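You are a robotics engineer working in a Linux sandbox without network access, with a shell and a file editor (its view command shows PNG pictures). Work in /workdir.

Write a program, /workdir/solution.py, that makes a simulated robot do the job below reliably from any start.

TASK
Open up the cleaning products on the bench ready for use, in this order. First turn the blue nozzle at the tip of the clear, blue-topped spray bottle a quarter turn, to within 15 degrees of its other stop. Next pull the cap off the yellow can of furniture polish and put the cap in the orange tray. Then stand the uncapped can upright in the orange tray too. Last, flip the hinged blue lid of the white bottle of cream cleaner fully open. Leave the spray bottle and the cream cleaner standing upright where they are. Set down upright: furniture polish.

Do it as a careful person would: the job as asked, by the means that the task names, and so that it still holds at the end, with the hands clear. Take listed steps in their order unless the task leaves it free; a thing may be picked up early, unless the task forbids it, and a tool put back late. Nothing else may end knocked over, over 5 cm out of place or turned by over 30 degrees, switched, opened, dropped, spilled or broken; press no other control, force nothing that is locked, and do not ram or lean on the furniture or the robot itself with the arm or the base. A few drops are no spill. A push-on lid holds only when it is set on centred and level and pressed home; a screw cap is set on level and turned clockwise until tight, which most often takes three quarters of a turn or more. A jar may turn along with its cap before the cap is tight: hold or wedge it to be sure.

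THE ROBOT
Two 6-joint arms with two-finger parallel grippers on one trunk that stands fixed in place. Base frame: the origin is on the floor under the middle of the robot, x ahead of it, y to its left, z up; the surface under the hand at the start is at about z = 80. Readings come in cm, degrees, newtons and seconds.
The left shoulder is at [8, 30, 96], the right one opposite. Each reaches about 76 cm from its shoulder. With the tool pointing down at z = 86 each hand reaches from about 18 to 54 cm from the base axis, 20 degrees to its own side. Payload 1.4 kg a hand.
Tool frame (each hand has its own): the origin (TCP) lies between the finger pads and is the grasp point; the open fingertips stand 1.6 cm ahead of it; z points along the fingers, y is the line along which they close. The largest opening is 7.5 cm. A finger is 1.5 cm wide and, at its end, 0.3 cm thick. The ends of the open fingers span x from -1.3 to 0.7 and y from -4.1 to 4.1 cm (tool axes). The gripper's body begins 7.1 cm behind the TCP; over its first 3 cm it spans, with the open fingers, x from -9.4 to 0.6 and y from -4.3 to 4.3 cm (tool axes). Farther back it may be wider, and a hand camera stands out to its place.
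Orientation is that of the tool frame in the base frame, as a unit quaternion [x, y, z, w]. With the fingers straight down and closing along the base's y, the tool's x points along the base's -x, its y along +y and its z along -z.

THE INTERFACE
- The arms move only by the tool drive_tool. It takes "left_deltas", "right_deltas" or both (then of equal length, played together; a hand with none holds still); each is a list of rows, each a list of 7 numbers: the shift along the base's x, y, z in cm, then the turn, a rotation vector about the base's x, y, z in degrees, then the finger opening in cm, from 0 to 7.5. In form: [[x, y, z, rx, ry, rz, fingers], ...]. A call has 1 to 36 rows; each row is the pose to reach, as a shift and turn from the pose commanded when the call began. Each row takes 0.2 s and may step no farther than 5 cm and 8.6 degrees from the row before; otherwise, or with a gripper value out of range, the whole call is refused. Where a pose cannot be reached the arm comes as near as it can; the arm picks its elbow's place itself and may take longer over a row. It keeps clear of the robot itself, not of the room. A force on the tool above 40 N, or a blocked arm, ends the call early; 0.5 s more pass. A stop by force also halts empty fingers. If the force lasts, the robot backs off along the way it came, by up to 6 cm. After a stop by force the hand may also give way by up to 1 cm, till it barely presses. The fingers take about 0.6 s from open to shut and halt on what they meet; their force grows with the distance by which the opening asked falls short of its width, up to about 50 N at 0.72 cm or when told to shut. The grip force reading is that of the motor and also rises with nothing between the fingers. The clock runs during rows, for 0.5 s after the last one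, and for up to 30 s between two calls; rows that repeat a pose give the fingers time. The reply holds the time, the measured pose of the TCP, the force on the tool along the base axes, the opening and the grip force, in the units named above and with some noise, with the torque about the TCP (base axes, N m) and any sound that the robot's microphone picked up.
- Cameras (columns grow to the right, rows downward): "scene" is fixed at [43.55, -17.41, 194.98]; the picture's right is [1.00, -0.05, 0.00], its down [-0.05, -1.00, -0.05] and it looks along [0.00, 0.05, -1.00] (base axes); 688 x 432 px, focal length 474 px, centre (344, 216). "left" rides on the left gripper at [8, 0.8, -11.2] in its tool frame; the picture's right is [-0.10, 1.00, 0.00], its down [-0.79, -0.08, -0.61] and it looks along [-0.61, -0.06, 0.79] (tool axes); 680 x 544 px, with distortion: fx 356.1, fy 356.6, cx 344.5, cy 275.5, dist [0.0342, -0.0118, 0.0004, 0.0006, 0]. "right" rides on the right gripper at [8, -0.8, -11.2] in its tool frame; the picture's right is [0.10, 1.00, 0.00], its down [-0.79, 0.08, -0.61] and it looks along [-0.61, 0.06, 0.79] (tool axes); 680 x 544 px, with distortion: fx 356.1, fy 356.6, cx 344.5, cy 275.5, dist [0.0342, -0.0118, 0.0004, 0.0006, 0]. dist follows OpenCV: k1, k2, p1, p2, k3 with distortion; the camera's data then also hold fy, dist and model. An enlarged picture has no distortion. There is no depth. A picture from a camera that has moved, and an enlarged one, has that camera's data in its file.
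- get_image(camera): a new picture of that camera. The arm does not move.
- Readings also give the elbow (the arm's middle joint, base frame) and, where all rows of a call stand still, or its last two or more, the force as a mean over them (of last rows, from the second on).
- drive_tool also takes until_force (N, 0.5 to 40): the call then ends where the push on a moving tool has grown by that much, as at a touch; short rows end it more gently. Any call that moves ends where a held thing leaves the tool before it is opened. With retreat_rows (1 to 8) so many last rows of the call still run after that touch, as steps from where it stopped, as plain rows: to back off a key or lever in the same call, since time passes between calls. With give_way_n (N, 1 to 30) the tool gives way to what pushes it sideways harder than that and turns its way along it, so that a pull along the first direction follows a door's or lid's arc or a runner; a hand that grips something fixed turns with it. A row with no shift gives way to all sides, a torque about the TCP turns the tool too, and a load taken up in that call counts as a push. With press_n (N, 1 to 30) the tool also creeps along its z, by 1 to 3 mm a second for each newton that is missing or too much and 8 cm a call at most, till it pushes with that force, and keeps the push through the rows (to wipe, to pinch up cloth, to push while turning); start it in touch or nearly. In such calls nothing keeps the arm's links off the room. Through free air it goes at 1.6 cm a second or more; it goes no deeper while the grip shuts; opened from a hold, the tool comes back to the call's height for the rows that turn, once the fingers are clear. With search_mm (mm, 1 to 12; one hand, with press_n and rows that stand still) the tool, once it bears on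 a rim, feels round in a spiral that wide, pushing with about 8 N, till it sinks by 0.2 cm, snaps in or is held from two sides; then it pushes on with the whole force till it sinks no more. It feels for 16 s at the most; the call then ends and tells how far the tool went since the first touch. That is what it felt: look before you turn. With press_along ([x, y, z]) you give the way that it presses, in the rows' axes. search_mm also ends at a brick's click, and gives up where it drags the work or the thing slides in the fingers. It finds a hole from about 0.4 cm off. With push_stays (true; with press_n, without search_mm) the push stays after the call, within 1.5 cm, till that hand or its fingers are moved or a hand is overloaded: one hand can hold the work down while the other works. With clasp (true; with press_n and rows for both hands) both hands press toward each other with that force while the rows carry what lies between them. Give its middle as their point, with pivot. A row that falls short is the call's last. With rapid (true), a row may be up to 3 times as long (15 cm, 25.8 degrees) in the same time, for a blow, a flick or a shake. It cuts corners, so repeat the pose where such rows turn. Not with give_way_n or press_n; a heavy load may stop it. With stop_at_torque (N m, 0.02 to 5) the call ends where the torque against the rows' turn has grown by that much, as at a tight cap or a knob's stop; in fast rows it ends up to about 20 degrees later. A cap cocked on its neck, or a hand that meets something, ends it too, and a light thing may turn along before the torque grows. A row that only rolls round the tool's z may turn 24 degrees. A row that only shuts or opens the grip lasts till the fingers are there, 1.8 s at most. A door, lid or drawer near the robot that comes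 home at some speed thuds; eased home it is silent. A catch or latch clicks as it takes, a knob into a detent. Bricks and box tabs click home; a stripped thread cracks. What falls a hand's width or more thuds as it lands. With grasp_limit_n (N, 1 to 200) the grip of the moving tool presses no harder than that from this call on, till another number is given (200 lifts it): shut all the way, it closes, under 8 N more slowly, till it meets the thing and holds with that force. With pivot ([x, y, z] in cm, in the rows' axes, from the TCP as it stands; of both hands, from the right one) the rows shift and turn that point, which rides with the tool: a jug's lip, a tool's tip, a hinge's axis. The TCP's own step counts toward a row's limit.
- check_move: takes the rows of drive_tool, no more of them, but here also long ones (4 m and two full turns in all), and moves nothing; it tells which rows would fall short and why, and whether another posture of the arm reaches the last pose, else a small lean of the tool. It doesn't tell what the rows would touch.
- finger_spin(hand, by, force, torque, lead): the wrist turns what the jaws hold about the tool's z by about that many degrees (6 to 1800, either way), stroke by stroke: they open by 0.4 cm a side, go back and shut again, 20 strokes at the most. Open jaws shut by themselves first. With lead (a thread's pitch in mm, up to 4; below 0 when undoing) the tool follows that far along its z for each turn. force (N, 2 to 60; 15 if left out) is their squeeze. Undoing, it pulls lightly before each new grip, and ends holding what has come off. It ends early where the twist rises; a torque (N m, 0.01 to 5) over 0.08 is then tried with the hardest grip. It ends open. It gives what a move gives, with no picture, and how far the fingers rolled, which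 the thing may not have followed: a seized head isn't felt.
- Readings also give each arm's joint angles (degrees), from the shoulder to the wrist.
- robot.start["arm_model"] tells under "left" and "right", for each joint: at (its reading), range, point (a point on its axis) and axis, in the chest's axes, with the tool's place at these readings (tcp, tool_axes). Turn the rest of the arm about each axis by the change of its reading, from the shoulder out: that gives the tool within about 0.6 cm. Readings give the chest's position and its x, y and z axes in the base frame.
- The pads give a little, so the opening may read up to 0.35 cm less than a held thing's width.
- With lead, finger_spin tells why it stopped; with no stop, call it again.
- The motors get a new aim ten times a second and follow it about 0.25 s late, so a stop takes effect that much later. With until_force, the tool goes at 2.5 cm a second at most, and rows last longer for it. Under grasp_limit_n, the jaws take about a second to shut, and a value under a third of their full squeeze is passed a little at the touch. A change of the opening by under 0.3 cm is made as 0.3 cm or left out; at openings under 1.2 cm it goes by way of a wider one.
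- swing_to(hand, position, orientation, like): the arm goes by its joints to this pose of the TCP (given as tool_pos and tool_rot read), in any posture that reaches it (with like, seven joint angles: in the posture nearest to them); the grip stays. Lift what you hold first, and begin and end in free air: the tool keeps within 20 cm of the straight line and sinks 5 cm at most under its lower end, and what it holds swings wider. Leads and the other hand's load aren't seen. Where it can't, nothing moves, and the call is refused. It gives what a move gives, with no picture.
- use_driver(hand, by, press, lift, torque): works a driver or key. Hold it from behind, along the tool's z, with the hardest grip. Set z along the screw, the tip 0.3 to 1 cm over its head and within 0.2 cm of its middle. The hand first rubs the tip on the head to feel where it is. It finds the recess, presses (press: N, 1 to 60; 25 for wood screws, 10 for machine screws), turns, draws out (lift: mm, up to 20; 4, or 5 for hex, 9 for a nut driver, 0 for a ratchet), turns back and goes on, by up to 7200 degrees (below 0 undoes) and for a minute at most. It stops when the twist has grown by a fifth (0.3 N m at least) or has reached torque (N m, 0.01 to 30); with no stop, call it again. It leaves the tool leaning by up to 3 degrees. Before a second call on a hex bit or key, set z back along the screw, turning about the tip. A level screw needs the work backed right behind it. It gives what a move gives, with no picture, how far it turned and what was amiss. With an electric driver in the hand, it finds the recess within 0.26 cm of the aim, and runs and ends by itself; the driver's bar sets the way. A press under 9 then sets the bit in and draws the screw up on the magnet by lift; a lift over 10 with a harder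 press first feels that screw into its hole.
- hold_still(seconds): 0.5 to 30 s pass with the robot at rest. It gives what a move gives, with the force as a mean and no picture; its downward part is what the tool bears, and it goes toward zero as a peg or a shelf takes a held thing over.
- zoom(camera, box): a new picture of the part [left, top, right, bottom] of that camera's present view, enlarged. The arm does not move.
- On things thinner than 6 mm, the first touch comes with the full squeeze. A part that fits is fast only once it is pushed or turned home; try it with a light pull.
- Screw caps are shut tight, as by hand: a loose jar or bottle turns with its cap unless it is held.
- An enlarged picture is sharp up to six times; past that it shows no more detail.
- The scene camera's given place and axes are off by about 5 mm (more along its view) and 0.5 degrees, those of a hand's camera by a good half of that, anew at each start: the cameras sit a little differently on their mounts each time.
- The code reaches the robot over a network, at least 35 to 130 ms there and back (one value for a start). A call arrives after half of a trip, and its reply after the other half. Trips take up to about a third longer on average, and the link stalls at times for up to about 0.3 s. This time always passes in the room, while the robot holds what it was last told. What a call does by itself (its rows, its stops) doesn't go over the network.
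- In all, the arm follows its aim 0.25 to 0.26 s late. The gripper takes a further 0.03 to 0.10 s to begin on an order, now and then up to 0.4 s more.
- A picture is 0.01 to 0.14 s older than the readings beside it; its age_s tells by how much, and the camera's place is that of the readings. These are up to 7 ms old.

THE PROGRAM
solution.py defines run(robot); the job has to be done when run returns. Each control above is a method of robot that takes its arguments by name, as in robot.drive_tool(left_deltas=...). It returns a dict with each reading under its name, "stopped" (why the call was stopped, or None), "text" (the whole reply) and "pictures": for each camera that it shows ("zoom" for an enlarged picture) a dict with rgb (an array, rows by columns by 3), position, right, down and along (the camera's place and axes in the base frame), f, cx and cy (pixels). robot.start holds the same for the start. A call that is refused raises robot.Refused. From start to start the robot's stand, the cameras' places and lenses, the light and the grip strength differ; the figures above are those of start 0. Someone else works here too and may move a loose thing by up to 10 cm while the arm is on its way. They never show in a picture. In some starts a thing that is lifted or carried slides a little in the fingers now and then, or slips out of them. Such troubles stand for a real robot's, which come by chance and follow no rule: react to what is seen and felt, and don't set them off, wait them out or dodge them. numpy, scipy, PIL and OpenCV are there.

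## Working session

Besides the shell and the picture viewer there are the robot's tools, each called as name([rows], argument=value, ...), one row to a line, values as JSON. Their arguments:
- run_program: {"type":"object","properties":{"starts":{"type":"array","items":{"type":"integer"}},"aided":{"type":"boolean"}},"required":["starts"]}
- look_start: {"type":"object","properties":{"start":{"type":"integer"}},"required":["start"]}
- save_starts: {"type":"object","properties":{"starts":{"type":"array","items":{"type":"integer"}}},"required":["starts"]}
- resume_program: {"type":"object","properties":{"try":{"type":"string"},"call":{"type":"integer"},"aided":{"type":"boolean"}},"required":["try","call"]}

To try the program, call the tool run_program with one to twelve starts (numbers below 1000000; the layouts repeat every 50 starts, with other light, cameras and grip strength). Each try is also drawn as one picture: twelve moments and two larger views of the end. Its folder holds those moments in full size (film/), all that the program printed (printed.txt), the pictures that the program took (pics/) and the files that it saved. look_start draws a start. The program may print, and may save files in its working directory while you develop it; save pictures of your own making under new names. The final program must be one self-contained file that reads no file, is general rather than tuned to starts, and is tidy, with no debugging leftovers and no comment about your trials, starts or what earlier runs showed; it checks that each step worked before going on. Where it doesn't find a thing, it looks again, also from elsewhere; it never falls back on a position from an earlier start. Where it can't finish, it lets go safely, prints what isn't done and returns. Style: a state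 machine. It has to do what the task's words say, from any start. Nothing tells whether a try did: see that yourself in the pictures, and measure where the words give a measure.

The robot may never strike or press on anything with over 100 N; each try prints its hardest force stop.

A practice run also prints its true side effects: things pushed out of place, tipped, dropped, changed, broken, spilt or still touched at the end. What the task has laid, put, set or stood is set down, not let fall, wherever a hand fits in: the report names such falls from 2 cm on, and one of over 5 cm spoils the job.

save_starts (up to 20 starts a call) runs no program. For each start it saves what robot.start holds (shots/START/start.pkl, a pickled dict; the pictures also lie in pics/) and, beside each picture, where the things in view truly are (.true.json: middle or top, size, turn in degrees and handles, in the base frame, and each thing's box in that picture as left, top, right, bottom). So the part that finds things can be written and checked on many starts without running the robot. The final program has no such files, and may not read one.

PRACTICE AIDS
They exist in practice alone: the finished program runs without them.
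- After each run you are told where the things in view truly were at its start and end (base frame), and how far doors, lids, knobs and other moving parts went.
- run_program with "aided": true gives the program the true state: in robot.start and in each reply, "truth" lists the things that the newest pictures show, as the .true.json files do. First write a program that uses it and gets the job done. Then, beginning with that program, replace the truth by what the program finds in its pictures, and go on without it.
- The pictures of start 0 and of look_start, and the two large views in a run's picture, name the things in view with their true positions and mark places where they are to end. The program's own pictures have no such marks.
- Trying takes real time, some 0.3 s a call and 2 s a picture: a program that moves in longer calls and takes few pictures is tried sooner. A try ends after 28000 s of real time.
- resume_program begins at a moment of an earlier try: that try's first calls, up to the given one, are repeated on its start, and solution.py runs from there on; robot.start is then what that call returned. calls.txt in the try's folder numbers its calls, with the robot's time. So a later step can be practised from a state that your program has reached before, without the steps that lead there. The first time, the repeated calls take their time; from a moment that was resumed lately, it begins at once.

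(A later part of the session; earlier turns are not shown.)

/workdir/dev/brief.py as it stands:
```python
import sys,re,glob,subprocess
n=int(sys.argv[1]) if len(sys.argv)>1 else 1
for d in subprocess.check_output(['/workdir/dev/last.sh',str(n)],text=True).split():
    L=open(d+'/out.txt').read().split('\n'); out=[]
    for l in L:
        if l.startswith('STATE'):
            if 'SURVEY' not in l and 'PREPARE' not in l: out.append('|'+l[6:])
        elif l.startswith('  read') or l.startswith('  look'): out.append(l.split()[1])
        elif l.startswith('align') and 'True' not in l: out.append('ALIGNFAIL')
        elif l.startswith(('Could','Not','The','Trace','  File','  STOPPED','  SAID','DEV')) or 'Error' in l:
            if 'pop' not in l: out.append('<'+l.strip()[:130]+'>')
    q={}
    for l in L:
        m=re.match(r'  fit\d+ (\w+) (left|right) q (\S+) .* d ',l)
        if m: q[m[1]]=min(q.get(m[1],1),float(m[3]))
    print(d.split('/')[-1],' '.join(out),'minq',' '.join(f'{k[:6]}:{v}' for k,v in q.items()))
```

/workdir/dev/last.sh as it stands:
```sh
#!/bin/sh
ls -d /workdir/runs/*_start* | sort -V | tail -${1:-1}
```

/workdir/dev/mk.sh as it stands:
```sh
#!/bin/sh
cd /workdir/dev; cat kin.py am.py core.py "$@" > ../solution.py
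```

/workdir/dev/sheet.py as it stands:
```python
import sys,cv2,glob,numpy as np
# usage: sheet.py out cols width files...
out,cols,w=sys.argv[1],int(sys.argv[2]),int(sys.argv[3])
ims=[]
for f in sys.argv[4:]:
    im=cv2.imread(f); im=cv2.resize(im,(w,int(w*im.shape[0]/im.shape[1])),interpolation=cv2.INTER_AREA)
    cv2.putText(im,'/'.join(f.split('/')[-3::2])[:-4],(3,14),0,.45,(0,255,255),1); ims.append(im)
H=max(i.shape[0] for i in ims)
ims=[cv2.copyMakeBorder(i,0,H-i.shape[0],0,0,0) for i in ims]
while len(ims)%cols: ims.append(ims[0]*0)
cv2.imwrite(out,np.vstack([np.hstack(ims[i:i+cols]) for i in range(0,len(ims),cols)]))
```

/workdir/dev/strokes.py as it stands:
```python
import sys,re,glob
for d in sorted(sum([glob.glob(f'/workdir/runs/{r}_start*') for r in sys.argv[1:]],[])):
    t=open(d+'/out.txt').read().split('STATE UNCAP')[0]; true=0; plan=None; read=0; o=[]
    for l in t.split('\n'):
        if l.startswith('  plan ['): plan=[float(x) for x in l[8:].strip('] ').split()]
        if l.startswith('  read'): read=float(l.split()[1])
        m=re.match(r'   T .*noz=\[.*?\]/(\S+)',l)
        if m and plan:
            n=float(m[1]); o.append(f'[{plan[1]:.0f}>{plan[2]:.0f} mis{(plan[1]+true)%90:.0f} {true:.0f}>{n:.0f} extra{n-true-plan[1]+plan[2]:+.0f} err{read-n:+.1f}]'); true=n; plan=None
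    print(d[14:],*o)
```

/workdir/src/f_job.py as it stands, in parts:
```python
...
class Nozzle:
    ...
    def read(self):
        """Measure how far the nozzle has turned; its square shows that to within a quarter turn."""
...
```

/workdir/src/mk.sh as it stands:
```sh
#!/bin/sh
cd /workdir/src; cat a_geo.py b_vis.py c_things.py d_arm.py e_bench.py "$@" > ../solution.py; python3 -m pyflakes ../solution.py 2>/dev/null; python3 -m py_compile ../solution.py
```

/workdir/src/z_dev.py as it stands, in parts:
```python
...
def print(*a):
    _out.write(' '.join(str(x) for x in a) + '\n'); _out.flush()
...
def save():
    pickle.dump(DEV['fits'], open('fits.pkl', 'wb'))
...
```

run_program(starts=[4,27,109,250], aided=true)

```text
start 4: the program ran to its end; ended at 352 s after 337 calls; force stops 0; side effects: none; picture: runs/028_start4/film.png
truly, at the start (base frame, cm): blue nozzle middle [60.0, -4.6, 106.4], turned to 0.0 degrees (shut 0.0, open 90.0); furniture polish can middle [47.0, 6.0, 89.7], turned -90.0 degrees; tray top [53.0, 25.0, 80.4], turned 0.0 degrees; cream cleaner flip lid middle [57.0, -34.0, 101.0], turned to -0.0 degrees (shut 0.0, open 150.0); plastic tray middle [53.0, 25.0, 82.6], turned 0.0 degrees; cream cleaner middle [57.0, -34.0, 90.3], turned -90.0 degrees; checked cloth middle [58.4, 26.0, 80.7], its own corners [[64.6, 32.7, 80.9], [64.2, 33.0, 81.0], [64.4, 31.2, 81.3], [63.9, 31.1, 81.3]], 26% lying open; lid middle [47.0, 6.0, 99.0], turned -90.0 degrees; blue-topped spray bottle middle [60.0, -10.0, 90.7], turned -90.0 degrees; spray head middle [60.0, -9.8, 94.1], turned -90.0 degrees; blue trigger middle [60.0, -4.5, 102.8], turned to -0.0 degrees (shut 0.0, open 30.0); second drawer middle [64.0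, 42.0, 56.4], slid to 0.0 (shut 0.0, open 47.5); sponge middle [84.0, -26.0, 81.6]
truly, at the end (base frame, cm): blue nozzle middle [61.4, -3.5, 106.4], turned to 90.0 degrees (shut 0.0, open 90.0); furniture polish can middle [47.6, 24.9, 90.1], turned -65.0 degrees; tray top [53.0, 25.0, 80.4], turned 0.0 degrees; cream cleaner flip lid middle [60.1, -34.0, 101.4], turned to 150.0 degrees (shut 0.0, open 150.0); cream cleaner middle [56.1, -34.1, 90.3], turned -89.0 degrees; lid middle [49.3, 30.9, 83.0], turned -117.0 degrees; plastic tray middle [53.0, 25.0, 82.6], turned 0.0 degrees
truly, parts that move: blue nozzle turns from 0 (shut) to 90 (open) degrees: 0 at the start, 0 to 90 on the way, 90 at the end; cream cleaner flip lid turns from 0 (shut) to 150 (open) degrees: -0 at the start, -0 to 150 on the way, 150 at the end; blue trigger turns from 0 (shut) to 30 (open) degrees: -0 at the start, -0 to -0 on the way, -0 at the end; second drawer slides from 0 (shut) to 475 (open) mm: 0 at the start, 0 to 0 on the way, 0 at the end; third drawer slides from 0 (shut) to 475 (open) mm: 0 at the start, 0 to 0 on the way, 0 at the end; kitchen cleaner trigger turns from 0 (shut) to 20 (open) degrees: -0 at the start, -0 to -0 on the way, -0 at the end

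start 27: the program ran to its end; ended at 332 s after 304 calls; force stops 0; side effects: none; picture: runs/028_start27/film.png
truly, at the start (base frame, cm): blue nozzle middle [65.0, 0.4, 106.4], turned to 0.0 degrees (shut 0.0, open 90.0); furniture polish can middle [52.0, 11.0, 89.7], turned -90.0 degrees; tray top [58.0, 30.0, 80.4], turned 0.0 degrees; cream cleaner flip lid middle [62.0, -29.0, 101.0], turned to -0.0 degrees (shut 0.0, open 150.0); plastic tray middle [58.0, 30.0, 82.6], turned 0.0 degrees; cream cleaner middle [62.0, -29.0, 90.3], turned -90.0 degrees; lid middle [52.0, 11.0, 99.0], turned -90.0 degrees; checked cloth middle [63.4, 31.0, 80.7], its own corners [[69.6, 37.7, 80.9], [69.2, 38.0, 81.0], [69.4, 36.2, 81.3], [68.9, 36.1, 81.3]], 26% lying open; blue-topped spray bottle middle [65.0, -5.0, 90.7], turned -90.0 degrees; top drawer middle [69.0, 47.0, 68.6], slid to 0.0 (shut 0.0, open 47.5); spray head middle [65.0, -4.8, 94.1], turned -90.0 degrees; blue trigger middle [65.0, 0.5, 102.8], turned to -0.0 degrees (shut 0.0, open 30.0)
truly, at the end (base frame, cm): blue nozzle middle [64.7, 0.7, 106.4], turned to 79.9 degrees (shut 0.0, open 90.0); furniture polish can middle [52.4, 24.7, 90.1], turned -85.0 degrees; tray top [58.0, 30.0, 80.4], turned 0.0 degrees; cream cleaner flip lid middle [65.8, -29.0, 101.4], turned to 150.0 degrees (shut 0.0, open 150.0); lid middle [52.7, 31.8, 83.0], turned -51.0 degrees; cream cleaner middle [61.8, -29.0, 90.3], turned -90.0 degrees; plastic tray middle [58.0, 30.0, 82.6], turned 0.0 degrees
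truly, parts that move: blue nozzle turns from 0 (shut) to 90 (open) degrees: 0 at the start, 0 to 79.9 on the way, 79.9 at the end; cream cleaner flip lid turns from 0 (shut) to 150 (open) degrees: -0 at the start, -0 to 150 on the way, 150 at the end; top drawer slides from 0 (shut) to 475 (open) mm: 0 at the start, 0 to 0 on the way, 0 at the end; blue trigger turns from 0 (shut) to 30 (open) degrees: -0 at the start, -0 to -0 on the way, -0 at the end; second drawer slides from 0 (shut) to 475 (open) mm: 0 at the start, 0 to 0 on the way, 0 at the end

start 109: the program ran to its end; ended at 335 s after 416 calls; force stops 0; side effects: none; picture: runs/028_start109/film.png
truly, at the start (base frame, cm): blue nozzle middle [55.0, 0.4, 106.4], turned to 0.0 degrees (shut 0.0, open 90.0); furniture polish can middle [42.0, 11.0, 89.7], turned -90.0 degrees; tray top [48.0, 30.0, 80.4], turned 0.0 degrees; cream cleaner flip lid middle [52.0, -29.0, 101.0], turned to -0.0 degrees (shut 0.0, open 150.0); plastic tray middle [48.0, 30.0, 82.6], turned 0.0 degrees; checked cloth middle [53.4, 31.0, 80.7], its own corners [[59.6, 37.7, 80.9], [59.2, 38.0, 81.0], [59.4, 36.2, 81.3], [58.9, 36.1, 81.3]], 26% lying open; cream cleaner middle [52.0, -29.0, 90.3], turned -90.0 degrees; lid middle [42.0, 11.0, 99.0], turned -90.0 degrees; blue-topped spray bottle middle [55.0, -5.0, 90.7], turned -90.0 degrees; spray head middle [55.0, -4.8, 94.1], turned -90.0 degrees; second drawer middle [59.0, 47.0, 56.4], slid to 0.0 (shut 0.0, open 47.5); measuring jug middle [82.5, 25.0, 87.2], turned 110.0 degrees
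truly, at the end (base frame, cm): blue nozzle middle [55.6, 0.7, 106.4], turned to 90.0 degrees (shut 0.0, open 90.0); furniture polish can middle [45.0, 25.0, 90.2], turned -75.0 degrees; tray top [48.0, 28.6, 80.4], turned 4.0 degrees; cream cleaner flip lid middle [52.0, -29.0, 101.0], turned to -0.0 degrees (shut 0.0, open 150.0); cream cleaner middle [52.0, -29.0, 90.3], turned -90.0 degrees; lid middle [42.2, 30.4, 83.0], turned -69.0 degrees; plastic tray middle [48.0, 28.6, 82.6], turned 4.0 degrees; checked cloth middle [53.5, 30.1, 80.7], its own corners [[59.0, 37.3, 81.0], [58.7, 37.5, 81.1], [59.1, 35.8, 81.3], [58.6, 35.6, 81.3]], 26% lying open
truly, parts that move: blue nozzle turns from 0 (shut) to 90 (open) degrees: 0 at the start, 0 to 90 on the way, 90 at the end; cream cleaner flip lid turns from 0 (shut) to 150 (open) degrees: -0 at the start, -0 to -0 on the way, -0 at the end; second drawer slides from 0 (shut) to 475 (open) mm: 0 at the start, 0 to 0 on the way, 0 at the end; blue trigger turns from 0 (shut) to 30 (open) degrees: -0 at the start, -0 to -0 on the way, -0 at the end

start 250: the program ran to its end; ended at 327 s after 304 calls; force stops 0; side effects: none; picture: runs/028_start250/film.png
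truly, at the start (base frame, cm): blue nozzle middle [60.0, -9.6, 106.4], turned to 0.0 degrees (shut 0.0, open 90.0); furniture polish can middle [47.0, 1.0, 89.7], turned -90.0 degrees; tray top [53.0, 20.0, 80.4], turned 0.0 degrees; cream cleaner flip lid middle [57.0, -39.0, 101.0], turned to -0.0 degrees (shut 0.0, open 150.0); plastic tray middle [53.0, 20.0, 82.6], turned 0.0 degrees; cream cleaner middle [57.0, -39.0, 90.3], turned -90.0 degrees; checked cloth middle [58.4, 21.0, 80.7], its own corners [[64.6, 27.7, 80.9], [64.2, 28.0, 81.0], [64.4, 26.2, 81.3], [63.9, 26.1, 81.3]], 26% lying open; blue-topped spray bottle middle [60.0, -15.0, 90.7], turned -90.0 degrees; spray head middle [60.0, -14.8, 94.1], turned -90.0 degrees; lid middle [47.0, 1.0, 99.0], turned -90.0 degrees; blue trigger middle [60.0, -9.5, 102.8], turned to -0.0 degrees (shut 0.0, open 30.0); top drawer middle [64.0, 37.0, 68.6], slid to 0.0 (shut 0.0, open 47.5); second drawer middle [64.0, 37.0, 56.4], slid to 0.0 (shut 0.0, open 47.5); sponge middle [84.0, -31.0, 81.6]
truly, at the end (base frame, cm): blue nozzle middle [60.4, -9.1, 106.4], turned to 90.0 degrees (shut 0.0, open 90.0); furniture polish can middle [47.4, 16.5, 90.1], turned -70.0 degrees; tray top [53.0, 20.0, 80.4], turned 0.0 degrees; cream cleaner flip lid middle [59.7, -39.0, 101.4], turned to 150.0 degrees (shut 0.0, open 150.0); cream cleaner middle [55.8, -39.0, 90.3], turned -90.0 degrees; lid middle [48.2, 24.0, 83.0], turned -110.0 degrees; spray head middle [60.1, -14.2, 94.1], turned -94.0 degrees
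truly, parts that move: blue nozzle turns from 0 (shut) to 90 (open) degrees: 0 at the start, 0 to 90 on the way, 90 at the end; cream cleaner flip lid turns from 0 (shut) to 150 (open) degrees: -0 at the start, -0 to 150 on the way, 150 at the end; blue trigger turns from 0 (shut) to 30 (open) degrees: -0 at the start, -0 to -0 on the way, -0 at the end; top drawer slides from 0 (shut) to 475 (open) mm: 0 at the start, 0 to 0 on the way, 0 at the end; second drawer slides from 0 (shut) to 475 (open) mm: 0 at the start, 0 to 0 on the way, 0 at the end; kitchen cleaner trigger turns from 0 (shut) to 20 (open) degrees: -0 at the start, -0 to -0 on the way, -0 at the end
```

```bash
cd /workdir; python3 dev/brief.py 4; python3 dev/strokes.py 028
```

```text
028_start4 |NOZZLE -0.2 42.5 77.7 77.5 90.5 |UNCAP |STOW_CAP |STOW_CAN |STOW_CAN <Could not stand the can upright in the tray: the can is not where it was.> |RECOVER |LID 102.3 150.0 minq SPRAY:0.72 CAPPED:0.75 CAP:0.78 OPEN_C:0.63 FLIP_T:0.75
028_start27 |NOZZLE 0.1 29.2 48.7 73.7 82.2 |UNCAP |STOW_CAP |STOW_CAN |LID 72.1 150.0 <Could not look the bench over: the can moved.> |RECOVER minq SPRAY:0.7 CAPPED:0.74 CAP:0.89 OPEN_C:0.52 FLIP_T:0.76
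028_start109 |NOZZLE -0.5 35.9 74.4 78.6 90.0 |UNCAP |STOW_CAP |STOW_CAN <STOPPED stopped in row 6 (right hand): the arm was blocked; the commanded pose is now the measured one> <Could not stand the can upright in the tray: a move was stopped: stopped in row 6 (right hand): the arm was blocked; the commanded> |RECOVER |STOW_CAN <STOPPED stopped in row 7 (right hand): the arm was blocked; the commanded pose is now the measured one> <Could not stand the can upright in the tray: a move was stopped: stopped in row 7 (right hand): the arm was blocked; the commanded> |RECOVER |STOW_CAN <STOPPED stopped in row 2 (right hand): the arm was blocked; the commanded pose is now the measured one> <Could not stand the can upright in the tray: a move was stopped: stopped in row 2 (right hand): the arm was blocked; the commanded> |RECOVER |UNLOAD <STOPPED stopped in row 3 (right hand): the arm was blocked; the commanded pose is now the measured one> <Could not empty the hands: a move was stopped: stopped in row 3 (right hand): the arm was blocked; the commanded pose is now the m> |RECOVER |UNLOAD <STOPPED stopped in row 3 (right hand): the arm was blocked; the commanded pose is now the measured one> <Could not empty the hands: a move was stopped: stopped in row 3 (right hand): the arm was blocked; the commanded pose is now the m> |RECOVER |UNLOAD <Could not look the bench over: the can moved.> |RECOVER |STOW_CAN <Could not stand the can upright in the tray: the can is not where it was.> |RECOVER <Could not look the bench over: the can moved.> |RECOVER <Could not look the bench over: the can moved.> |RECOVER <Could not look the bench over: the can moved.> |RECOVER |STOW_CAN <Could not stand the can upright in the tray: the can moved.> |RECOVER <Not done: stand the can upright in the tray.>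 <Not done: flip the cream cleaner's lid open.> minq SPRAY:0.77 CAPPED:0.65 CAP:0.8 OPEN_C:0.5
028_start250 |NOZZLE -0.1 35.5 76.0 79.9 89.8 |UNCAP |STOW_CAP |STOW_CAN <Could not stand the can upright in the tray: the can is not where it was.> |RECOVER |LID 71.3 150.0 minq SPRAY:0.75 CAPPED:0.75 CAP:0.87 OPEN_C:0.49 FLIP_T:0.75
028_start109 [50>14 mis50 0>36 extra+0 err-0.5] [50>14 mis86 36>73 extra+1 err+1.4] [34>20 mis17 73>77 extra-9 err+1.3] [38>21 mis25 77>90 extra-5 err+0.0]
028_start250 [50>14 mis50 0>36 extra-0 err-0.1] [50>14 mis86 36>71 extra-1 err+5.1] [30>18 mis11 71>80 extra-3 err+0.0] [34>18 mis24 80>90 extra-6 err-0.2]
028_start27 [34>-2 mis34 0>30 extra-6 err-1.0] [30>14 mis60 30>47 extra+1 err+1.4] [30>14 mis77 47>72 extra+8 err+2.1] [30>16 mis12 72>80 extra-6 err+2.3]
028_start4 [46>2 mis46 0>43 extra-1 err-0.9] [42>14 mis85 43>71 extra+0 err+6.3] [30>20 mis11 71>76 extra-6 err+1.3] [34>18 mis20 76>90 extra-2 err+0.5]
```

```bash
cd /workdir; sed -n '/STATE UNCAP/,$p' runs/028_start109/out.txt | grep -v "^     cal\|^   T$\|scene q" | cut -c1-140 | head -62; grep -n "blocked" runs/028_start109/calls.txt | head -3; grep -n "TRAY" runs/028_start109/out.txt | head -3
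```

```text
STATE UNCAP
  plan_pull [75, -35]
  fit50 CAPPED_CAN left q 0.91 [41.42 12.64 97.39  1.48 -0.49 -0.08  0.  ] d [ 0.2   0.55 -1.61  1.48 -0.49 -0.08  0.  ]
  fit53 CAPPED_CAN right q 0.82 [40.43 12.25 99.57  0.28 -0.26  0.09  0.  ] d [-1.11  0.21  0.89  0.28 -0.26  0.09  0.  ]
  settle 1 [ 0.12 -0.01  0.14]
  fit54 CAPPED_CAN right q 0.68 [40.84 12.16 99.46  0.27  0.41 -0.01  0.  ] d [-0.13 -0.18 -0.01  0.27  0.41 -0.01  0.  ]
  settle 1 [0.05 0.07 0.05]
  fit55 CAPPED_CAN right q 0.65 [40.76 12.16 99.44  0.37  0.4  -0.05  0.  ] d [-0.12 -0.01 -0.01  0.37  0.4  -0.05  0.  ]
  settle 1 [-0.03 -0.03 -0.01]
  fit56 CAPPED_CAN left q 0.91 [41.4  12.12 98.76  0.74 -0.23  0.14  0.  ] d [ 0.61 -0.04 -0.24  0.74 -0.23  0.14  0.  ]
  settle 1 [-0.05  0.15 -0.08]
  fit57 CAPPED_CAN left q 0.85 [41.43 12.01 99.02  0.4  -0.37  0.02  0.  ] d [ 0.09 -0.09  0.16  0.4  -0.37  0.02  0.  ]
  settle 1 [-0.01  0.08 -0.16]
  fit58 CAPPED_CAN left q 0.83 [41.45 11.92 99.14  0.12 -0.17  0.01  0.  ] d [ 0.04 -0.08  0.15  0.12 -0.17  0.01  0.  ]
  settle 5 [ 0.11 -0.04  0.02]
  SAID ['heard: pop']
STATE SURVEY
   T can=[42.1, 11.0, 89.8]/0 cap=[42.2, 10.9, 105.2]/0
STATE STOW_CAP
  fit62 CAP left q 0.88 [ 41.78  11.78 105.35   1.28   0.88   2.46   0.  ] d [ 0.19 -0.03  0.02  1.62  1.92  2.46  0.  ]
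  check_hold [ 41.8  11.8 105.4   1.3   0.9   0.    0. ]
  plan_landing (array([41.30760717, 32.79913929, 80.4       ]), -15)
  settle 1 [-0.04 -0.   -0.07]
  fit65 CAP left q 0.89 [41.16 32.82 90.13  0.38  1.23 -2.87  0.  ] d [-0.1   0.02 -0.01  0.37  1.05 -2.87  0.  ]
  check_hold [41.2 32.8 90.1  0.4  1.2 -0.   0. ]
   T cap=[41.8, 31.7, 90.3]/2
  settle 1 [0.08 0.   0.04]
  fit66 CAP left q 0.80 [41.2  32.82 84.68 -2.78 -0.96  0.11  0.  ] d [-0.2   0.01  0.14 -3.21 -0.68  0.11  0.  ]
  check_hold [41.2 32.8 84.7 -2.8 -1.   0.   0. ]
   T cap=[41.9, 31.7, 84.8]/3
  release 
   T can=[42.1, 11.0, 89.7]/0 cap=[42.5, 31.8, 83.0]/0 tray=[48.3, 30.0, 82.6]/0
  fit67 CAP left q 0.99 [41.69 32.95 82.75  0.04 -1.73 -0.22  0.  ] d [-0.16  0.17 -0.19  0.31 -0.2  -0.22  0.  ]
STATE SURVEY
STATE STOW_CAN
  fit74 OPEN_CAN right q 0.57 [40.82 11.89 99.09  1.53  0.34  0.43  0.  ] d [-0.12 -0.21 -0.37  1.28  0.    0.43  0.  ]
  check_hold [40.8 11.9 99.1  1.5  0.3 -0.   0. ]
  settle 2 [-0.05  0.   -0.13]
  plan_landing (array([41.55724272, 25.77268218, 80.4       ]), 75)
  settle 1 [-0.02  0.08  0.03]
  fit79 OPEN_CAN right q 0.55 [ 41.56  25.81 106.28  -2.47   0.05  -0.3    0.  ] d [-0.01 -0.06 -0.35 -2.32 -0.25 -0.3   0.  ]
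  check_hold [ 41.6  25.9 106.6  -0.2   0.3   0.    0. ]
   T can=[42.6, 24.8, 96.8]/2
  STOPPED stopped in row 6 (right hand): the arm was blocked; the commanded pose is now the measured one
Could not stand the can upright in the tray: a move was stopped: stopped in row 6 (right hand): the arm was blocked; the commanded pose is n
STATE RECOVER
   T can=[42.4, 24.6, 90.3]/3
STATE SURVEY
STATE STOW_CAN
  fit85 OPEN_CAN right q 0.50 [41.5  25.71 99.75 -2.74  1.12  0.21  0.  ] d [-0.04 -0.18 -0.26 -1.23 -0.38  0.21  0.  ]
  check_hold [ 41.5  25.9 100.   -1.5   1.5   0.    0. ]
  STOPPED stopped in row 7 (right hand): the arm was blocked; the commanded pose is now the measured one
Could not stand the can upright in the tray: a move was stopped: stopped in row 7 (right hand): the arm was blocked; the commanded pose is n
STATE RECOVER
   T can=[42.1, 24.2, 93.7]/7
STATE SURVEY
STATE STOW_CAN
  fit90 OPEN_CAN right q 0.50 [ 41.62  25.73 102.85  -8.86   3.73   0.55   0.  ] d [-0.08 -0.24 -0.6  -4.22 -0.47  0.55  0.  ]
  check_hold [ 41.7  26.  103.5  -4.6   4.2   0.    0. ]
  STOPPED stopped in row 2 (right hand): the arm was blocked; the commanded pose is now the measured one
Could not stand the can upright in the tray: a move was stopped: stopped in row 2 (right hand): the arm was blocked; the commanded pose is n
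STATE RECOVER
10:  fit4 TRAY scene q 0.92 [47.31 30.8  85.33  0.01  0.05 -0.11  0.  ]
100:  fit47 TRAY scene q 0.92 [47.3  30.79 85.33  0.02  0.06 -0.11  0.  ]
133:  fit61 TRAY scene q 0.70 [47.3  30.79 85.33  0.    0.05 -0.11  0.  ]
```

View /workdir/runs/028_start109/film.png

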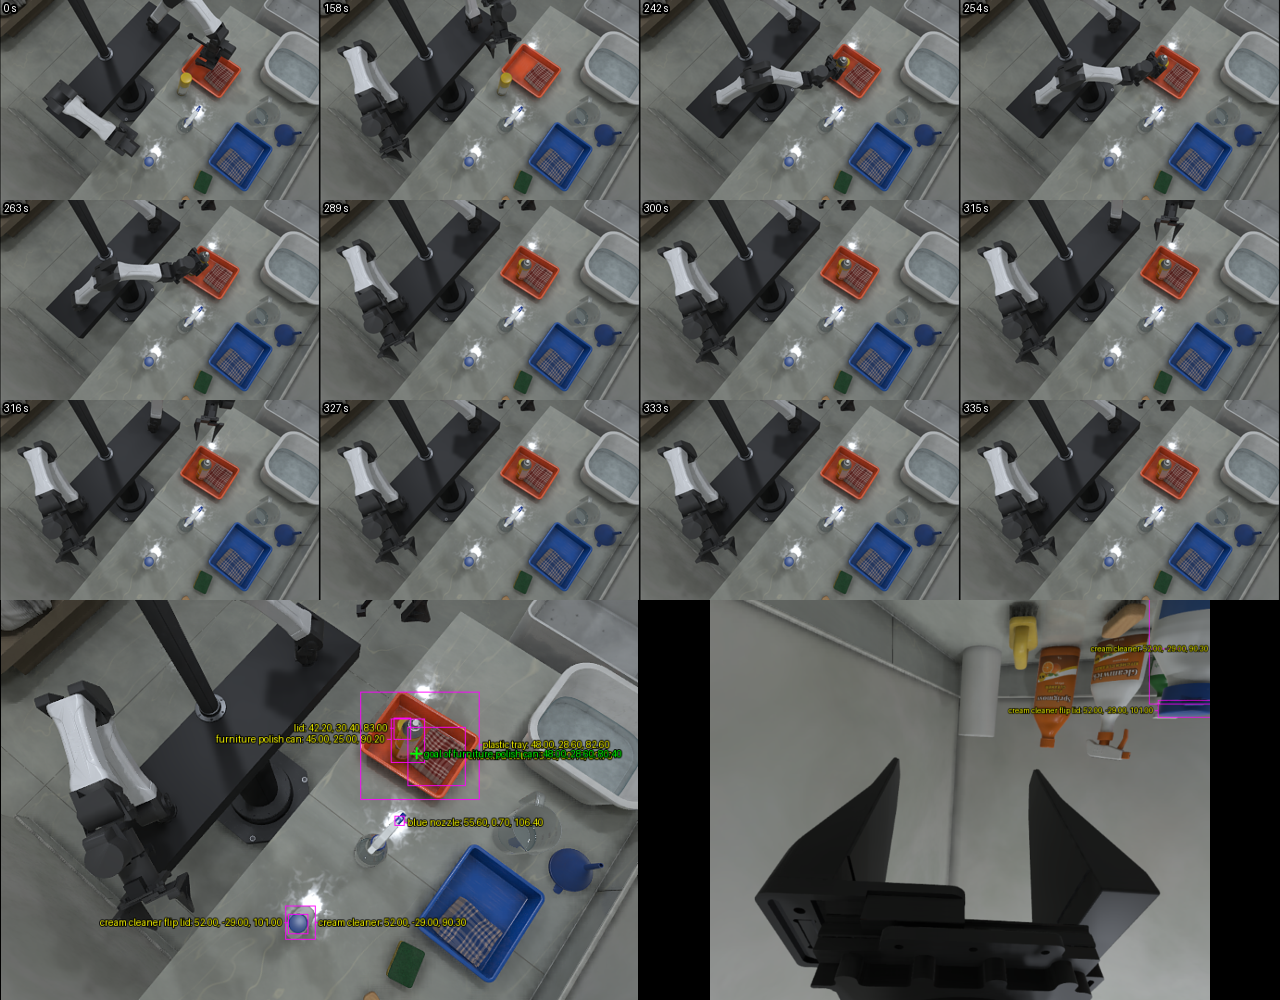

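```bash
cd /workdir; R=runs/028_start109; ls $R | head -30 | tr '\n' ' '; ls $R/film; sed -n '236,262p' $R/calls.txt | cut -c1-200; python3 dev/sheet.py pics/s.png 3 500 $R/fit79.jpg $R/fit85.jpg $R/fit90.jpg $R/fit81.jpg $R/fit82.jpg $R/fit83.jpg
```

```text
calls.txt film film.png fit00.jpg fit01.jpg fit02.jpg fit03.jpg fit04.jpg fit05.jpg fit06.jpg fit07.jpg fit08.jpg fit09.jpg fit10.jpg fit100.jpg fit101.jpg fit102.jpg fit103.jpg fit104.jpg fit105.jpg fit106.jpg fit107.jpg fit108.jpg fit109.jpg fit11.jpg fit110.jpg fit111.jpg fit112.jpg fit113.jpg fit114.jpg 00_0s.png
01_158s.png
02_242s.png
03_254s.png
04_263s.png
05_289s.png
06_300s.png
07_315s.png
08_316s.png
09_327s.png
10_333s.png
11_335s.png
236 228.4 s drive_tool
237 230.7 s drive_tool
238 231.5 s drive_tool
239 231.6 s get_image
240 232.2 s zoom
241 235.2 s drive_tool
242 235.2 s get_image
243 235.8 s zoom
244 236.1 s zoom
245 236.2 s zoom
246 237.2 s drive_tool
247 237.3 s zoom
248 237.6 s get_image
249 239.9 s drive_tool
250 239.9 s get_image
251 240.0 s get_image
252 240.0 s get_image
253 240.7 s zoom
254 241.0 s zoom
255 241.3 s zoom
256 241.5 s zoom
257 241.6 s zoom
258 241.9 s get_image
259 242.0 s zoom
260 242.3 s get_image
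261 243.5 s drive_tool
262 246.0 s drive_tool
```

View /workdir/pics/s.png

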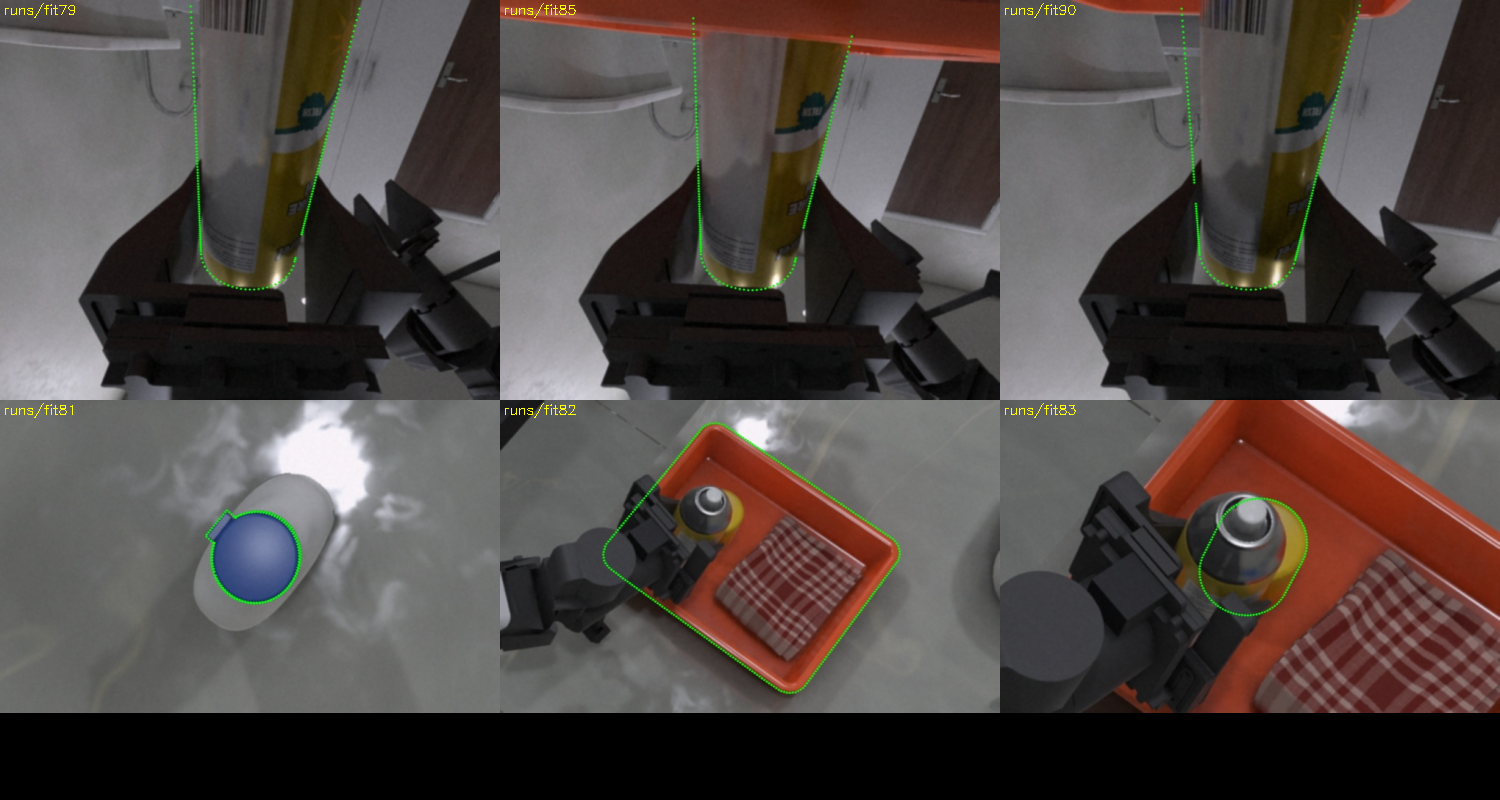

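```bash
cd /workdir; cat > solution.py <<'E'
def run(robot):
    print(robot.start['text'])
E
```

```text
(no output)
```

resume_program(try="028_start109", call=249)

```text
start 109: the program ran to its end; ended at 240 s after 0 calls; force stops 0; side effects: polish is still touched; picture: runs/029_start109/film.png
truly, at the start (base frame, cm): blue nozzle middle [55.0, 0.4, 106.4], turned to 0.0 degrees (shut 0.0, open 90.0); furniture polish can middle [42.0, 11.0, 89.7], turned -90.0 degrees; tray top [48.0, 30.0, 80.4], turned 0.0 degrees; cream cleaner flip lid middle [52.0, -29.0, 101.0], turned to -0.0 degrees (shut 0.0, open 150.0); plastic tray middle [48.0, 30.0, 82.6], turned 0.0 degrees; checked cloth middle [53.4, 31.0, 80.7], its own corners [[59.6, 37.7, 80.9], [59.2, 38.0, 81.0], [59.4, 36.2, 81.3], [58.9, 36.1, 81.3]], 26% lying open; cream cleaner middle [52.0, -29.0, 90.3], turned -90.0 degrees; lid middle [42.0, 11.0, 99.0], turned -90.0 degrees; blue-topped spray bottle middle [55.0, -5.0, 90.7], turned -90.0 degrees; spray head middle [55.0, -4.8, 94.1], turned -90.0 degrees; second drawer middle [59.0, 47.0, 56.4], slid to 0.0 (shut 0.0, open 47.5); measuring jug middle [82.5, 25.0, 87.2], turned 110.0 degrees
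truly, at the end (base frame, cm): blue nozzle middle [55.6, 0.7, 106.4], turned to 90.0 degrees (shut 0.0, open 90.0); furniture polish can middle [42.4, 24.6, 90.3], turned -90.0 degrees; tray top [48.3, 30.0, 80.4], turned 0.0 degrees; cream cleaner flip lid middle [52.0, -29.0, 101.0], turned to -0.0 degrees (shut 0.0, open 150.0); lid middle [42.5, 31.8, 83.0], turned -71.0 degrees; plastic tray middle [48.3, 30.0, 82.6], turned 0.0 degrees; checked cloth middle [53.6, 31.0, 80.7], its own corners [[59.8, 37.7, 80.9], [59.4, 38.0, 81.0], [59.7, 36.2, 81.3], [59.2, 36.1, 81.3]], 27% lying open; blue-topped spray bottle middle [55.1, -4.7, 90.7], turned -95.0 degrees; spray head middle [55.2, -4.4, 94.1], turned -95.0 degrees; measuring jug middle [82.5, 25.0, 87.2], turned 110.0 degrees
truly, parts that move: blue nozzle turns from 0 (shut) to 90 (open) degrees: 0 at the start, 0 to 90 on the way, 90 at the end; cream cleaner flip lid turns from 0 (shut) to 150 (open) degrees: -0 at the start, -0 to -0 on the way, -0 at the end; second drawer slides from 0 (shut) to 475 (open) mm: 0 at the start, 0 to 0 on the way, 0 at the end
clock: 239.9
left_tool_pos: [29.78, 46.95, 107.12]
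left_tool_rot: [-0.257, 0.808, 0.202, 0.49]
left_contact_force: [0.5, 0.4, -0.3]
left_moment: [0.0, 0.03, 0.02]
left_gripper_width: 7.5
left_grip_force: 0.1
left_joint angles: [-30.5, -40.0, 0.0, 131.4, 24.9, 98.6, -0.5]
left_elbow: [-6.9, 22.41, 116.19]
right_tool_pos: [40.63, 24.84, 95.22]
right_tool_rot: [-0.423, 0.576, 0.444, 0.54]
right_contact_force: [0.1, 0.2, -0.5]
right_moment: [-0.1, 0.11, 0.0]
right_gripper_width: 5.63
right_grip_force: 59.2
right_joint angles: [51.5, 46.4, 0.0, 91.1, -46.1, 65.9, 2.5]
right_elbow: [19.09, -13.49, 114.18]
right joints allow a turn about the tool's z of: [110.0, -120.0]
chest position: [-0.01, 0.0, 96.0]
chest axes: [[1.0, 0.0, 0.0], [0.0, 1.0, 0.0], [0.0, 0.0, 1.0]]
stops so far: 1
stopped in row 6 (right hand): the arm was blocked; the commanded pose is now the measured one
```

```bash
cd /workdir; cat $(dev/last.sh)/printed.txt | cut -c1-250; ls $(dev/last.sh); cd src; ./mk.sh f_job.py g_main.py z_dev.py
```

```text
clock: 239.9
left_tool_pos: [29.78, 46.95, 107.12]
left_tool_rot: [-0.257, 0.808, 0.202, 0.49]
left_contact_force: [0.5, 0.4, -0.3]
left_moment: [0.0, 0.03, 0.02]
left_gripper_width: 7.5
left_grip_force: 0.1
left_joint angles: [-30.5, -40.0, 0.0, 131.4, 24.9, 98.6, -0.5]
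left_elbow: [-6.9, 22.41, 116.19]
right_tool_pos: [40.63, 24.84, 95.22]
right_tool_rot: [-0.423, 0.576, 0.444, 0.54]
right_contact_force: [0.1, 0.2, -0.5]
right_moment: [-0.1, 0.11, 0.0]
right_gripper_width: 5.63
right_grip_force: 59.2
right_joint angles: [51.5, 46.4, 0.0, 91.1, -46.1, 65.9, 2.5]
right_elbow: [19.09, -13.49, 114.18]
right joints allow a turn about the tool's z of: [110.0, -120.0]
chest position: [-0.01, 0.0, 96.0]
chest axes: [[1.0, 0.0, 0.0], [0.0, 1.0, 0.0], [0.0, 0.0, 1.0]]
stops so far: 1
stopped in row 6 (right hand): the arm was blocked; the commanded pose is now the measured one
calls.txt
film
film.png
printed.txt
solution.py
```

```bash
cd /workdir; cat > solution.py <<'E'
import numpy as np
from scipy.spatial.transform import Rotation as R
def run(robot):
    r=robot.start; cmd=[np.array(r['right_tool_pos']),R.from_quat(r['right_tool_rot'])]
    def go(d,n,rv=(0,0,0)):
        d=np.array(d,float); rv=np.array(rv,float)
        r=robot.drive_tool(right_deltas=[[*(d*t),*(rv*t),0] for t in np.arange(1,n+1)/n])
        cmd[0]=cmd[0]+d; cmd[1]=R.from_rotvec(rv,degrees=True)*cmd[1]
        p=np.array(r['right_tool_pos']); q=R.from_quat(r['right_tool_rot'])
        print(d,n,rv,'t',r['clock'],'z',p[2],'lead',(cmd[0]-p).round(1),(cmd[1]*q.inv()).as_rotvec(degrees=True).round(1),r['right_contact_force'],(r['stopped'] or '')[:18])
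        if r['stopped']: cmd[:]=p,q
    go((0,0,0),3)
    go((0,0,2),2); go((0,0,2),2); go((0,0,2),2); go((0,0,2),2); go((0,0,2),2)
    go((0,0,0),10)
    go((0,0,3),10); go((0,0,-3),10); go((0,0,3),3); go((0,0,-3),3)
    go((0,0,0),2,(4,-1,0)); go((0,0,0),10); go((0,0,3),10); go((0,0,-3),10)
    go((0,0,0),2,(4,-1,0)); go((0,0,0),10); go((0,0,3),10); go((0,0,-3),10)
E
```

```text
(no output)
```

resume_program(try="028_start109", call=249)

```text
start 109: the program ran to its end; ended at 274 s after 19 calls; force stops 0; side effects: polish is still touched; picture: runs/030_start109/film.png
truly, at the start (base frame, cm): blue nozzle middle [55.0, 0.4, 106.4], turned to 0.0 degrees (shut 0.0, open 90.0); furniture polish can middle [42.0, 11.0, 89.7], turned -90.0 degrees; tray top [48.0, 30.0, 80.4], turned 0.0 degrees; cream cleaner flip lid middle [52.0, -29.0, 101.0], turned to -0.0 degrees (shut 0.0, open 150.0); plastic tray middle [48.0, 30.0, 82.6], turned 0.0 degrees; checked cloth middle [53.4, 31.0, 80.7], its own corners [[59.6, 37.7, 80.9], [59.2, 38.0, 81.0], [59.4, 36.2, 81.3], [58.9, 36.1, 81.3]], 26% lying open; cream cleaner middle [52.0, -29.0, 90.3], turned -90.0 degrees; lid middle [42.0, 11.0, 99.0], turned -90.0 degrees; blue-topped spray bottle middle [55.0, -5.0, 90.7], turned -90.0 degrees; spray head middle [55.0, -4.8, 94.1], turned -90.0 degrees; second drawer middle [59.0, 47.0, 56.4], slid to 0.0 (shut 0.0, open 47.5); measuring jug middle [82.5, 25.0, 87.2], turned 110.0 degrees
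truly, at the end (base frame, cm): blue nozzle middle [55.6, 0.7, 106.4], turned to 90.0 degrees (shut 0.0, open 90.0); furniture polish can middle [41.1, 23.3, 90.5], turned -89.0 degrees; tray top [47.2, 27.3, 80.4], turned 5.0 degrees; cream cleaner flip lid middle [52.0, -29.0, 101.0], turned to -0.0 degrees (shut 0.0, open 150.0); plastic tray middle [47.2, 27.3, 82.6], turned 5.0 degrees; checked cloth middle [52.4, 28.8, 80.7], its own corners [[58.0, 36.0, 80.9], [57.6, 36.3, 81.0], [58.0, 34.5, 81.3], [57.5, 34.3, 81.3]], 26% lying open; blue-topped spray bottle middle [55.1, -4.7, 90.7], turned -95.0 degrees; spray head middle [55.2, -4.4, 94.1], turned -95.0 degrees; measuring jug middle [82.5, 25.0, 87.2], turned 110.0 degrees
truly, parts that move: blue nozzle turns from 0 (shut) to 90 (open) degrees: 0 at the start, 0 to 90 on the way, 90 at the end; cream cleaner flip lid turns from 0 (shut) to 150 (open) degrees: -0 at the start, -0 to -0 on the way, -0 at the end; second drawer slides from 0 (shut) to 475 (open) mm: 0 at the start, 0 to 0 on the way, 0 at the end
[0. 0. 0.] 3 [0. 0. 0.] t 241.0 z 95.23 lead [ 0.  0. -0.] [ 0.  0. -0.] [-0.8, -0.8, -0.6] 
[0. 0. 2.] 2 [0. 0. 0.] t 242.0 z 95.44 lead [0.  0.1 1.8] [ 1.  -0.8  0. ] [1.9, 2.6, -5.9] 
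[0. 0. 2.] 2 [0. 0. 0.] t 242.9 z 95.57 lead [0.2 0.3 3.7] [ 3.3 -2.6  0.1] [0.4, 0.9, -7.8] 
[0. 0. 2.] 2 [0. 0. 0.] t 244.4 z 95.43 lead [0.6 0.7 5.8] [ 6.6 -5.4 -0. ] [0.0, -0.3, -1.3] stopped in row 2 (
[0. 0. 2.] 2 [0. 0. 0.] t 245.3 z 95.55 lead [ 0.1 -0.   1.9] [ 0.8 -0.5 -0.1] [4.2, 3.6, -6.5] 
[0. 0. 2.] 2 [0. 0. 0.] t 246.3 z 96.36 lead [0.2 0.2 3.1] [ 2.5 -1.9 -0.1] [0.2, -0.4, -8.6] 
[0. 0. 0.] 10 [0. 0. 0.] t 249.3 z 95.27 lead [0.4 0.5 4.2] [ 4.  -3.3 -0.1] [-0.5, 0.0, -1.0] stopped in row 10 
[0. 0. 3.] 10 [0. 0. 0.] t 251.9 z 95.38 lead [0.1 0.3 2.9] [ 2.4 -1.7  0.4] [0.9, 1.2, -5.7] 
[ 0.  0. -3.] 10 [0. 0. 0.] t 254.5 z 95.23 lead [-0.1  0.1  0. ] [ 1.  -0.5  0.4] [0.8, 0.4, 0.7] 
[0. 0. 3.] 3 [0. 0. 0.] t 255.6 z 95.37 lead [0.1 0.3 2.9] [ 2.6 -1.8  0.3] [-0.3, -0.5, -5.9] 
[ 0.  0. -3.] 3 [0. 0. 0.] t 256.8 z 95.21 lead [0.  0.2 0.1] [ 1.  -0.6  0.3] [0.0, -0.7, 0.3] 
[0. 0. 0.] 2 [ 4. -1.  0.] t 257.7 z 95.31 lead [-0.  0. -0.] [ 0.9 -0.1  0.5] [-0.2, 0.4, -0.7] 
[0. 0. 0.] 10 [0. 0. 0.] t 260.3 z 95.32 lead [-0.  0. -0.] [ 0.9 -0.1  0.5] [-1.2, -0.1, 0.5] 
[0. 0. 3.] 10 [0. 0. 0.] t 262.8 z 95.49 lead [0.  0.2 2.8] [ 2.6 -1.4  0.6] [-0.7, 0.0, -6.0] 
[ 0.  0. -3.] 10 [0. 0. 0.] t 265.5 z 95.29 lead [-0.1  0.  -0. ] [ 0.9 -0.1  0.5] [-0.3, 0.3, 0.3] 
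[0. 0. 0.] 2 [ 4. -1.  0.] t 266.5 z 95.33 lead [ 0.  -0.1 -0.1] [1.1 0.2 0.6] [0.3, 0.6, 0.5] 
[0. 0. 0.] 10 [0. 0. 0.] t 269.0 z 95.33 lead [ 0.  -0.1 -0.1] [1.1 0.2 0.5] [-0.8, 0.1, 0.9] 
[0. 0. 3.] 10 [0. 0. 0.] t 271.6 z 95.52 lead [0.1 0.1 2.8] [ 2.8 -1.2  0.5] [0.6, 0.7, -6.2] 
[ 0.  0. -3.] 10 [0. 0. 0.] t 274.1 z 95.31 lead [ 0. -0. -0.] [1.1 0.2 0.6] [-0.7, 0.3, 1.5]
```

```bash
cd /workdir; python3 - <<'E'
s=open('solution.py').read(); i=s.index("    go((0,0,0),3)")
open('solution.py','w').write(s[:i]+"""    go((0,0,14),6,(3,-2.5,0)); go((0,0,0),1); go((0,0,0),3); go((0,0,0),10)
    go((0,0,-2),2); go((0,0,-2),6); go((0,0,0),10); go((0,0,4),2); go((0,0,4),10); go((0,0,-4),6); go((0,0,4),4); go((0,0,-4),20); go((0,0,4),20)
    go((0,0,4),2); go((3,3,0),4); go((0,0,-3),6)
""")
E
```

```text
(no output)
```

resume_program(try="028_start109", call=249)

```text
start 109: the program ran to its end; ended at 273 s after 16 calls; force stops 0; side effects: polish is still touched; picture: runs/031_start109/film.png
truly, at the start (base frame, cm): blue nozzle middle [55.0, 0.4, 106.4], turned to 0.0 degrees (shut 0.0, open 90.0); furniture polish can middle [42.0, 11.0, 89.7], turned -90.0 degrees; tray top [48.0, 30.0, 80.4], turned 0.0 degrees; cream cleaner flip lid middle [52.0, -29.0, 101.0], turned to -0.0 degrees (shut 0.0, open 150.0); plastic tray middle [48.0, 30.0, 82.6], turned 0.0 degrees; checked cloth middle [53.4, 31.0, 80.7], its own corners [[59.6, 37.7, 80.9], [59.2, 38.0, 81.0], [59.4, 36.2, 81.3], [58.9, 36.1, 81.3]], 26% lying open; cream cleaner middle [52.0, -29.0, 90.3], turned -90.0 degrees; lid middle [42.0, 11.0, 99.0], turned -90.0 degrees; blue-topped spray bottle middle [55.0, -5.0, 90.7], turned -90.0 degrees; spray head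 middle [55.0, -4.8, 94.1], turned -90.0 degrees; second drawer middle [59.0, 47.0, 56.4], slid to 0.0 (shut 0.0, open 47.5); measuring jug middle [82.5, 25.0, 87.2], turned 110.0 degrees
truly, at the end (base frame, cm): blue nozzle middle [55.6, 0.7, 106.4], turned to 90.0 degrees (shut 0.0, open 90.0); furniture polish can middle [43.8, 25.7, 94.0], turned -89.0 degrees; tray top [47.4, 27.2, 80.4], turned 5.0 degrees; cream cleaner flip lid middle [52.0, -29.0, 101.0], turned to -0.0 degrees (shut 0.0, open 150.0); plastic tray middle [47.4, 27.2, 82.6], turned 5.0 degrees; checked cloth middle [52.6, 28.8, 80.7], its own corners [[58.1, 36.0, 80.9], [57.7, 36.2, 81.0], [58.1, 34.5, 81.3], [57.7, 34.3, 81.3]], 26% lying open; spray head middle [55.2, -4.4, 94.1], turned -95.0 degrees; blue-topped spray bottle middle [55.1, -4.7, 90.7], turned -95.0 degrees; measuring jug middle [82.5, 25.0, 87.2], turned 110.0 degrees
truly, parts that move: blue nozzle turns from 0 (shut) to 90 (open) degrees: 0 at the start, 0 to 90 on the way, 90 at the end; cream cleaner flip lid turns from 0 (shut) to 150 (open) degrees: -0 at the start, -0 to -0 on the way, -0 at the end; second drawer slides from 0 (shut) to 475 (open) mm: 0 at the start, 0 to 0 on the way, 0 at the end
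[ 0.  0. 14.] 6 [ 3.  -2.5  0. ] t 241.6 z 105.04 lead [-0.4  0.1  4.2] [ 4.3 -3.3  0.5] [-3.6, -5.6, -6.6] 
[0. 0. 0.] 1 [0. 0. 0.] t 242.9 z 102.94 lead [-0.1  0.4  6.3] [ 7.4 -5.9  0.4] [-0.1, 0.2, -0.8] stopped in row 1 (
[0. 0. 0.] 3 [0. 0. 0.] t 244.0 z 102.92 lead [0. 0. 0.] [0. 0. 0.] [0.3, -0.3, -1.0] 
[0. 0. 0.] 10 [0. 0. 0.] t 246.6 z 102.88 lead [-0.   0.   0.1] [ 0.2 -0.1  0.1] [-0.7, -1.8, -1.6] 
[ 0.  0. -2.] 2 [0. 0. 0.] t 248.1 z 99.43 lead [0.4 0.3 1.5] [ 2.6 -2.1  0. ] [0.7, -0.3, -1.2] stopped in row 2 (
[ 0.  0. -2.] 6 [0. 0. 0.] t 249.8 z 96.75 lead [0.1 0.1 0.7] [ 0.7 -0.6 -0.1] [-0.1, 0.0, -1.6] 
[0. 0. 0.] 10 [0. 0. 0.] t 252.4 z 96.73 lead [0.1 0.1 0.7] [ 0.8 -0.6 -0.1] [0.9, 0.4, -1.7] 
[0. 0. 4.] 2 [0. 0. 0.] t 253.3 z 97.52 lead [0.2 0.4 3.9] [ 3.7 -3.  -0.1] [-0.9, 1.4, -7.2] 
[0. 0. 4.] 10 [0. 0. 0.] t 256.4 z 99.8 lead [0.3 0.6 5.6] [ 6.3 -5.1  0.2] [0.5, 0.0, -2.1] stopped in row 10 
[ 0.  0. -4.] 6 [0. 0. 0.] t 258.1 z 96.09 lead [-0.  -0.  -0.3] [-0.1  0.2  0. ] [1.8, 2.1, 0.1] 
[0. 0. 4.] 4 [0. 0. 0.] t 259.5 z 96.93 lead [0.1 0.1 2.9] [ 2.1 -1.6  0.2] [0.0, 0.2, -6.1] 
[ 0.  0. -4.] 20 [0. 0. 0.] t 264.1 z 95.69 lead [0.1 0.1 0.1] [ 0.6 -0.4  0.2] [-1.8, -1.1, 0.2] 
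[0. 0. 4.] 20 [0. 0. 0.] t 268.6 z 96.97 lead [0.  0.2 2.8] [ 2.2 -1.6  0.2] [0.8, 0.3, -5.1] 
[0. 0. 4.] 2 [0. 0. 0.] t 269.6 z 101.2 lead [-0.2 -0.1  2.6] [ 1.9 -1.4  0.2] [-0.5, -0.8, -5.7] 
[3. 3. 0.] 4 [0. 0. 0.] t 270.9 z 102.83 lead [ 0.1 -0.1  1. ] [ 0.9 -0.6  0.2] [-10.7, -12.5, -6.3] 
[ 0.  0. -3.] 6 [0. 0. 0.] t 272.7 z 98.83 lead [ 0.1 -0.   2. ] [ 1.9 -1.3  0.4] [3.5, 4.5, -1.1]
```

```bash
cd /workdir; python3 - <<'E'
from PIL import Image
import glob
fs=sorted(glob.glob('runs/031_start109/film/*.png')); print(fs, Image.open(fs[0]).size)
W=Image.new('RGB',(4*390,3*330))
for i,f in enumerate(fs):
    im=Image.open(f); w,h=im.size; W.paste(im.crop((int(w*.48),int(h*.14),int(w*.8),int(h*.57))).resize((390,330),Image.LANCZOS),(i%4*390,i//4*330))
W.save('pics/s.png')
E
```

```text
['runs/031_start109/film/00_238s.png', 'runs/031_start109/film/01_238s.png', 'runs/031_start109/film/02_252s.png', 'runs/031_start109/film/03_252s.png', 'runs/031_start109/film/04_252s.png', 'runs/031_start109/film/05_252s.png', 'runs/031_start109/film/06_269s.png', 'runs/031_start109/film/07_269s.png', 'runs/031_start109/film/08_269s.png', 'runs/031_start109/film/09_269s.png', 'runs/031_start109/film/10_273s.png', 'runs/031_start109/film/11_273s.png'] (640, 400)
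```

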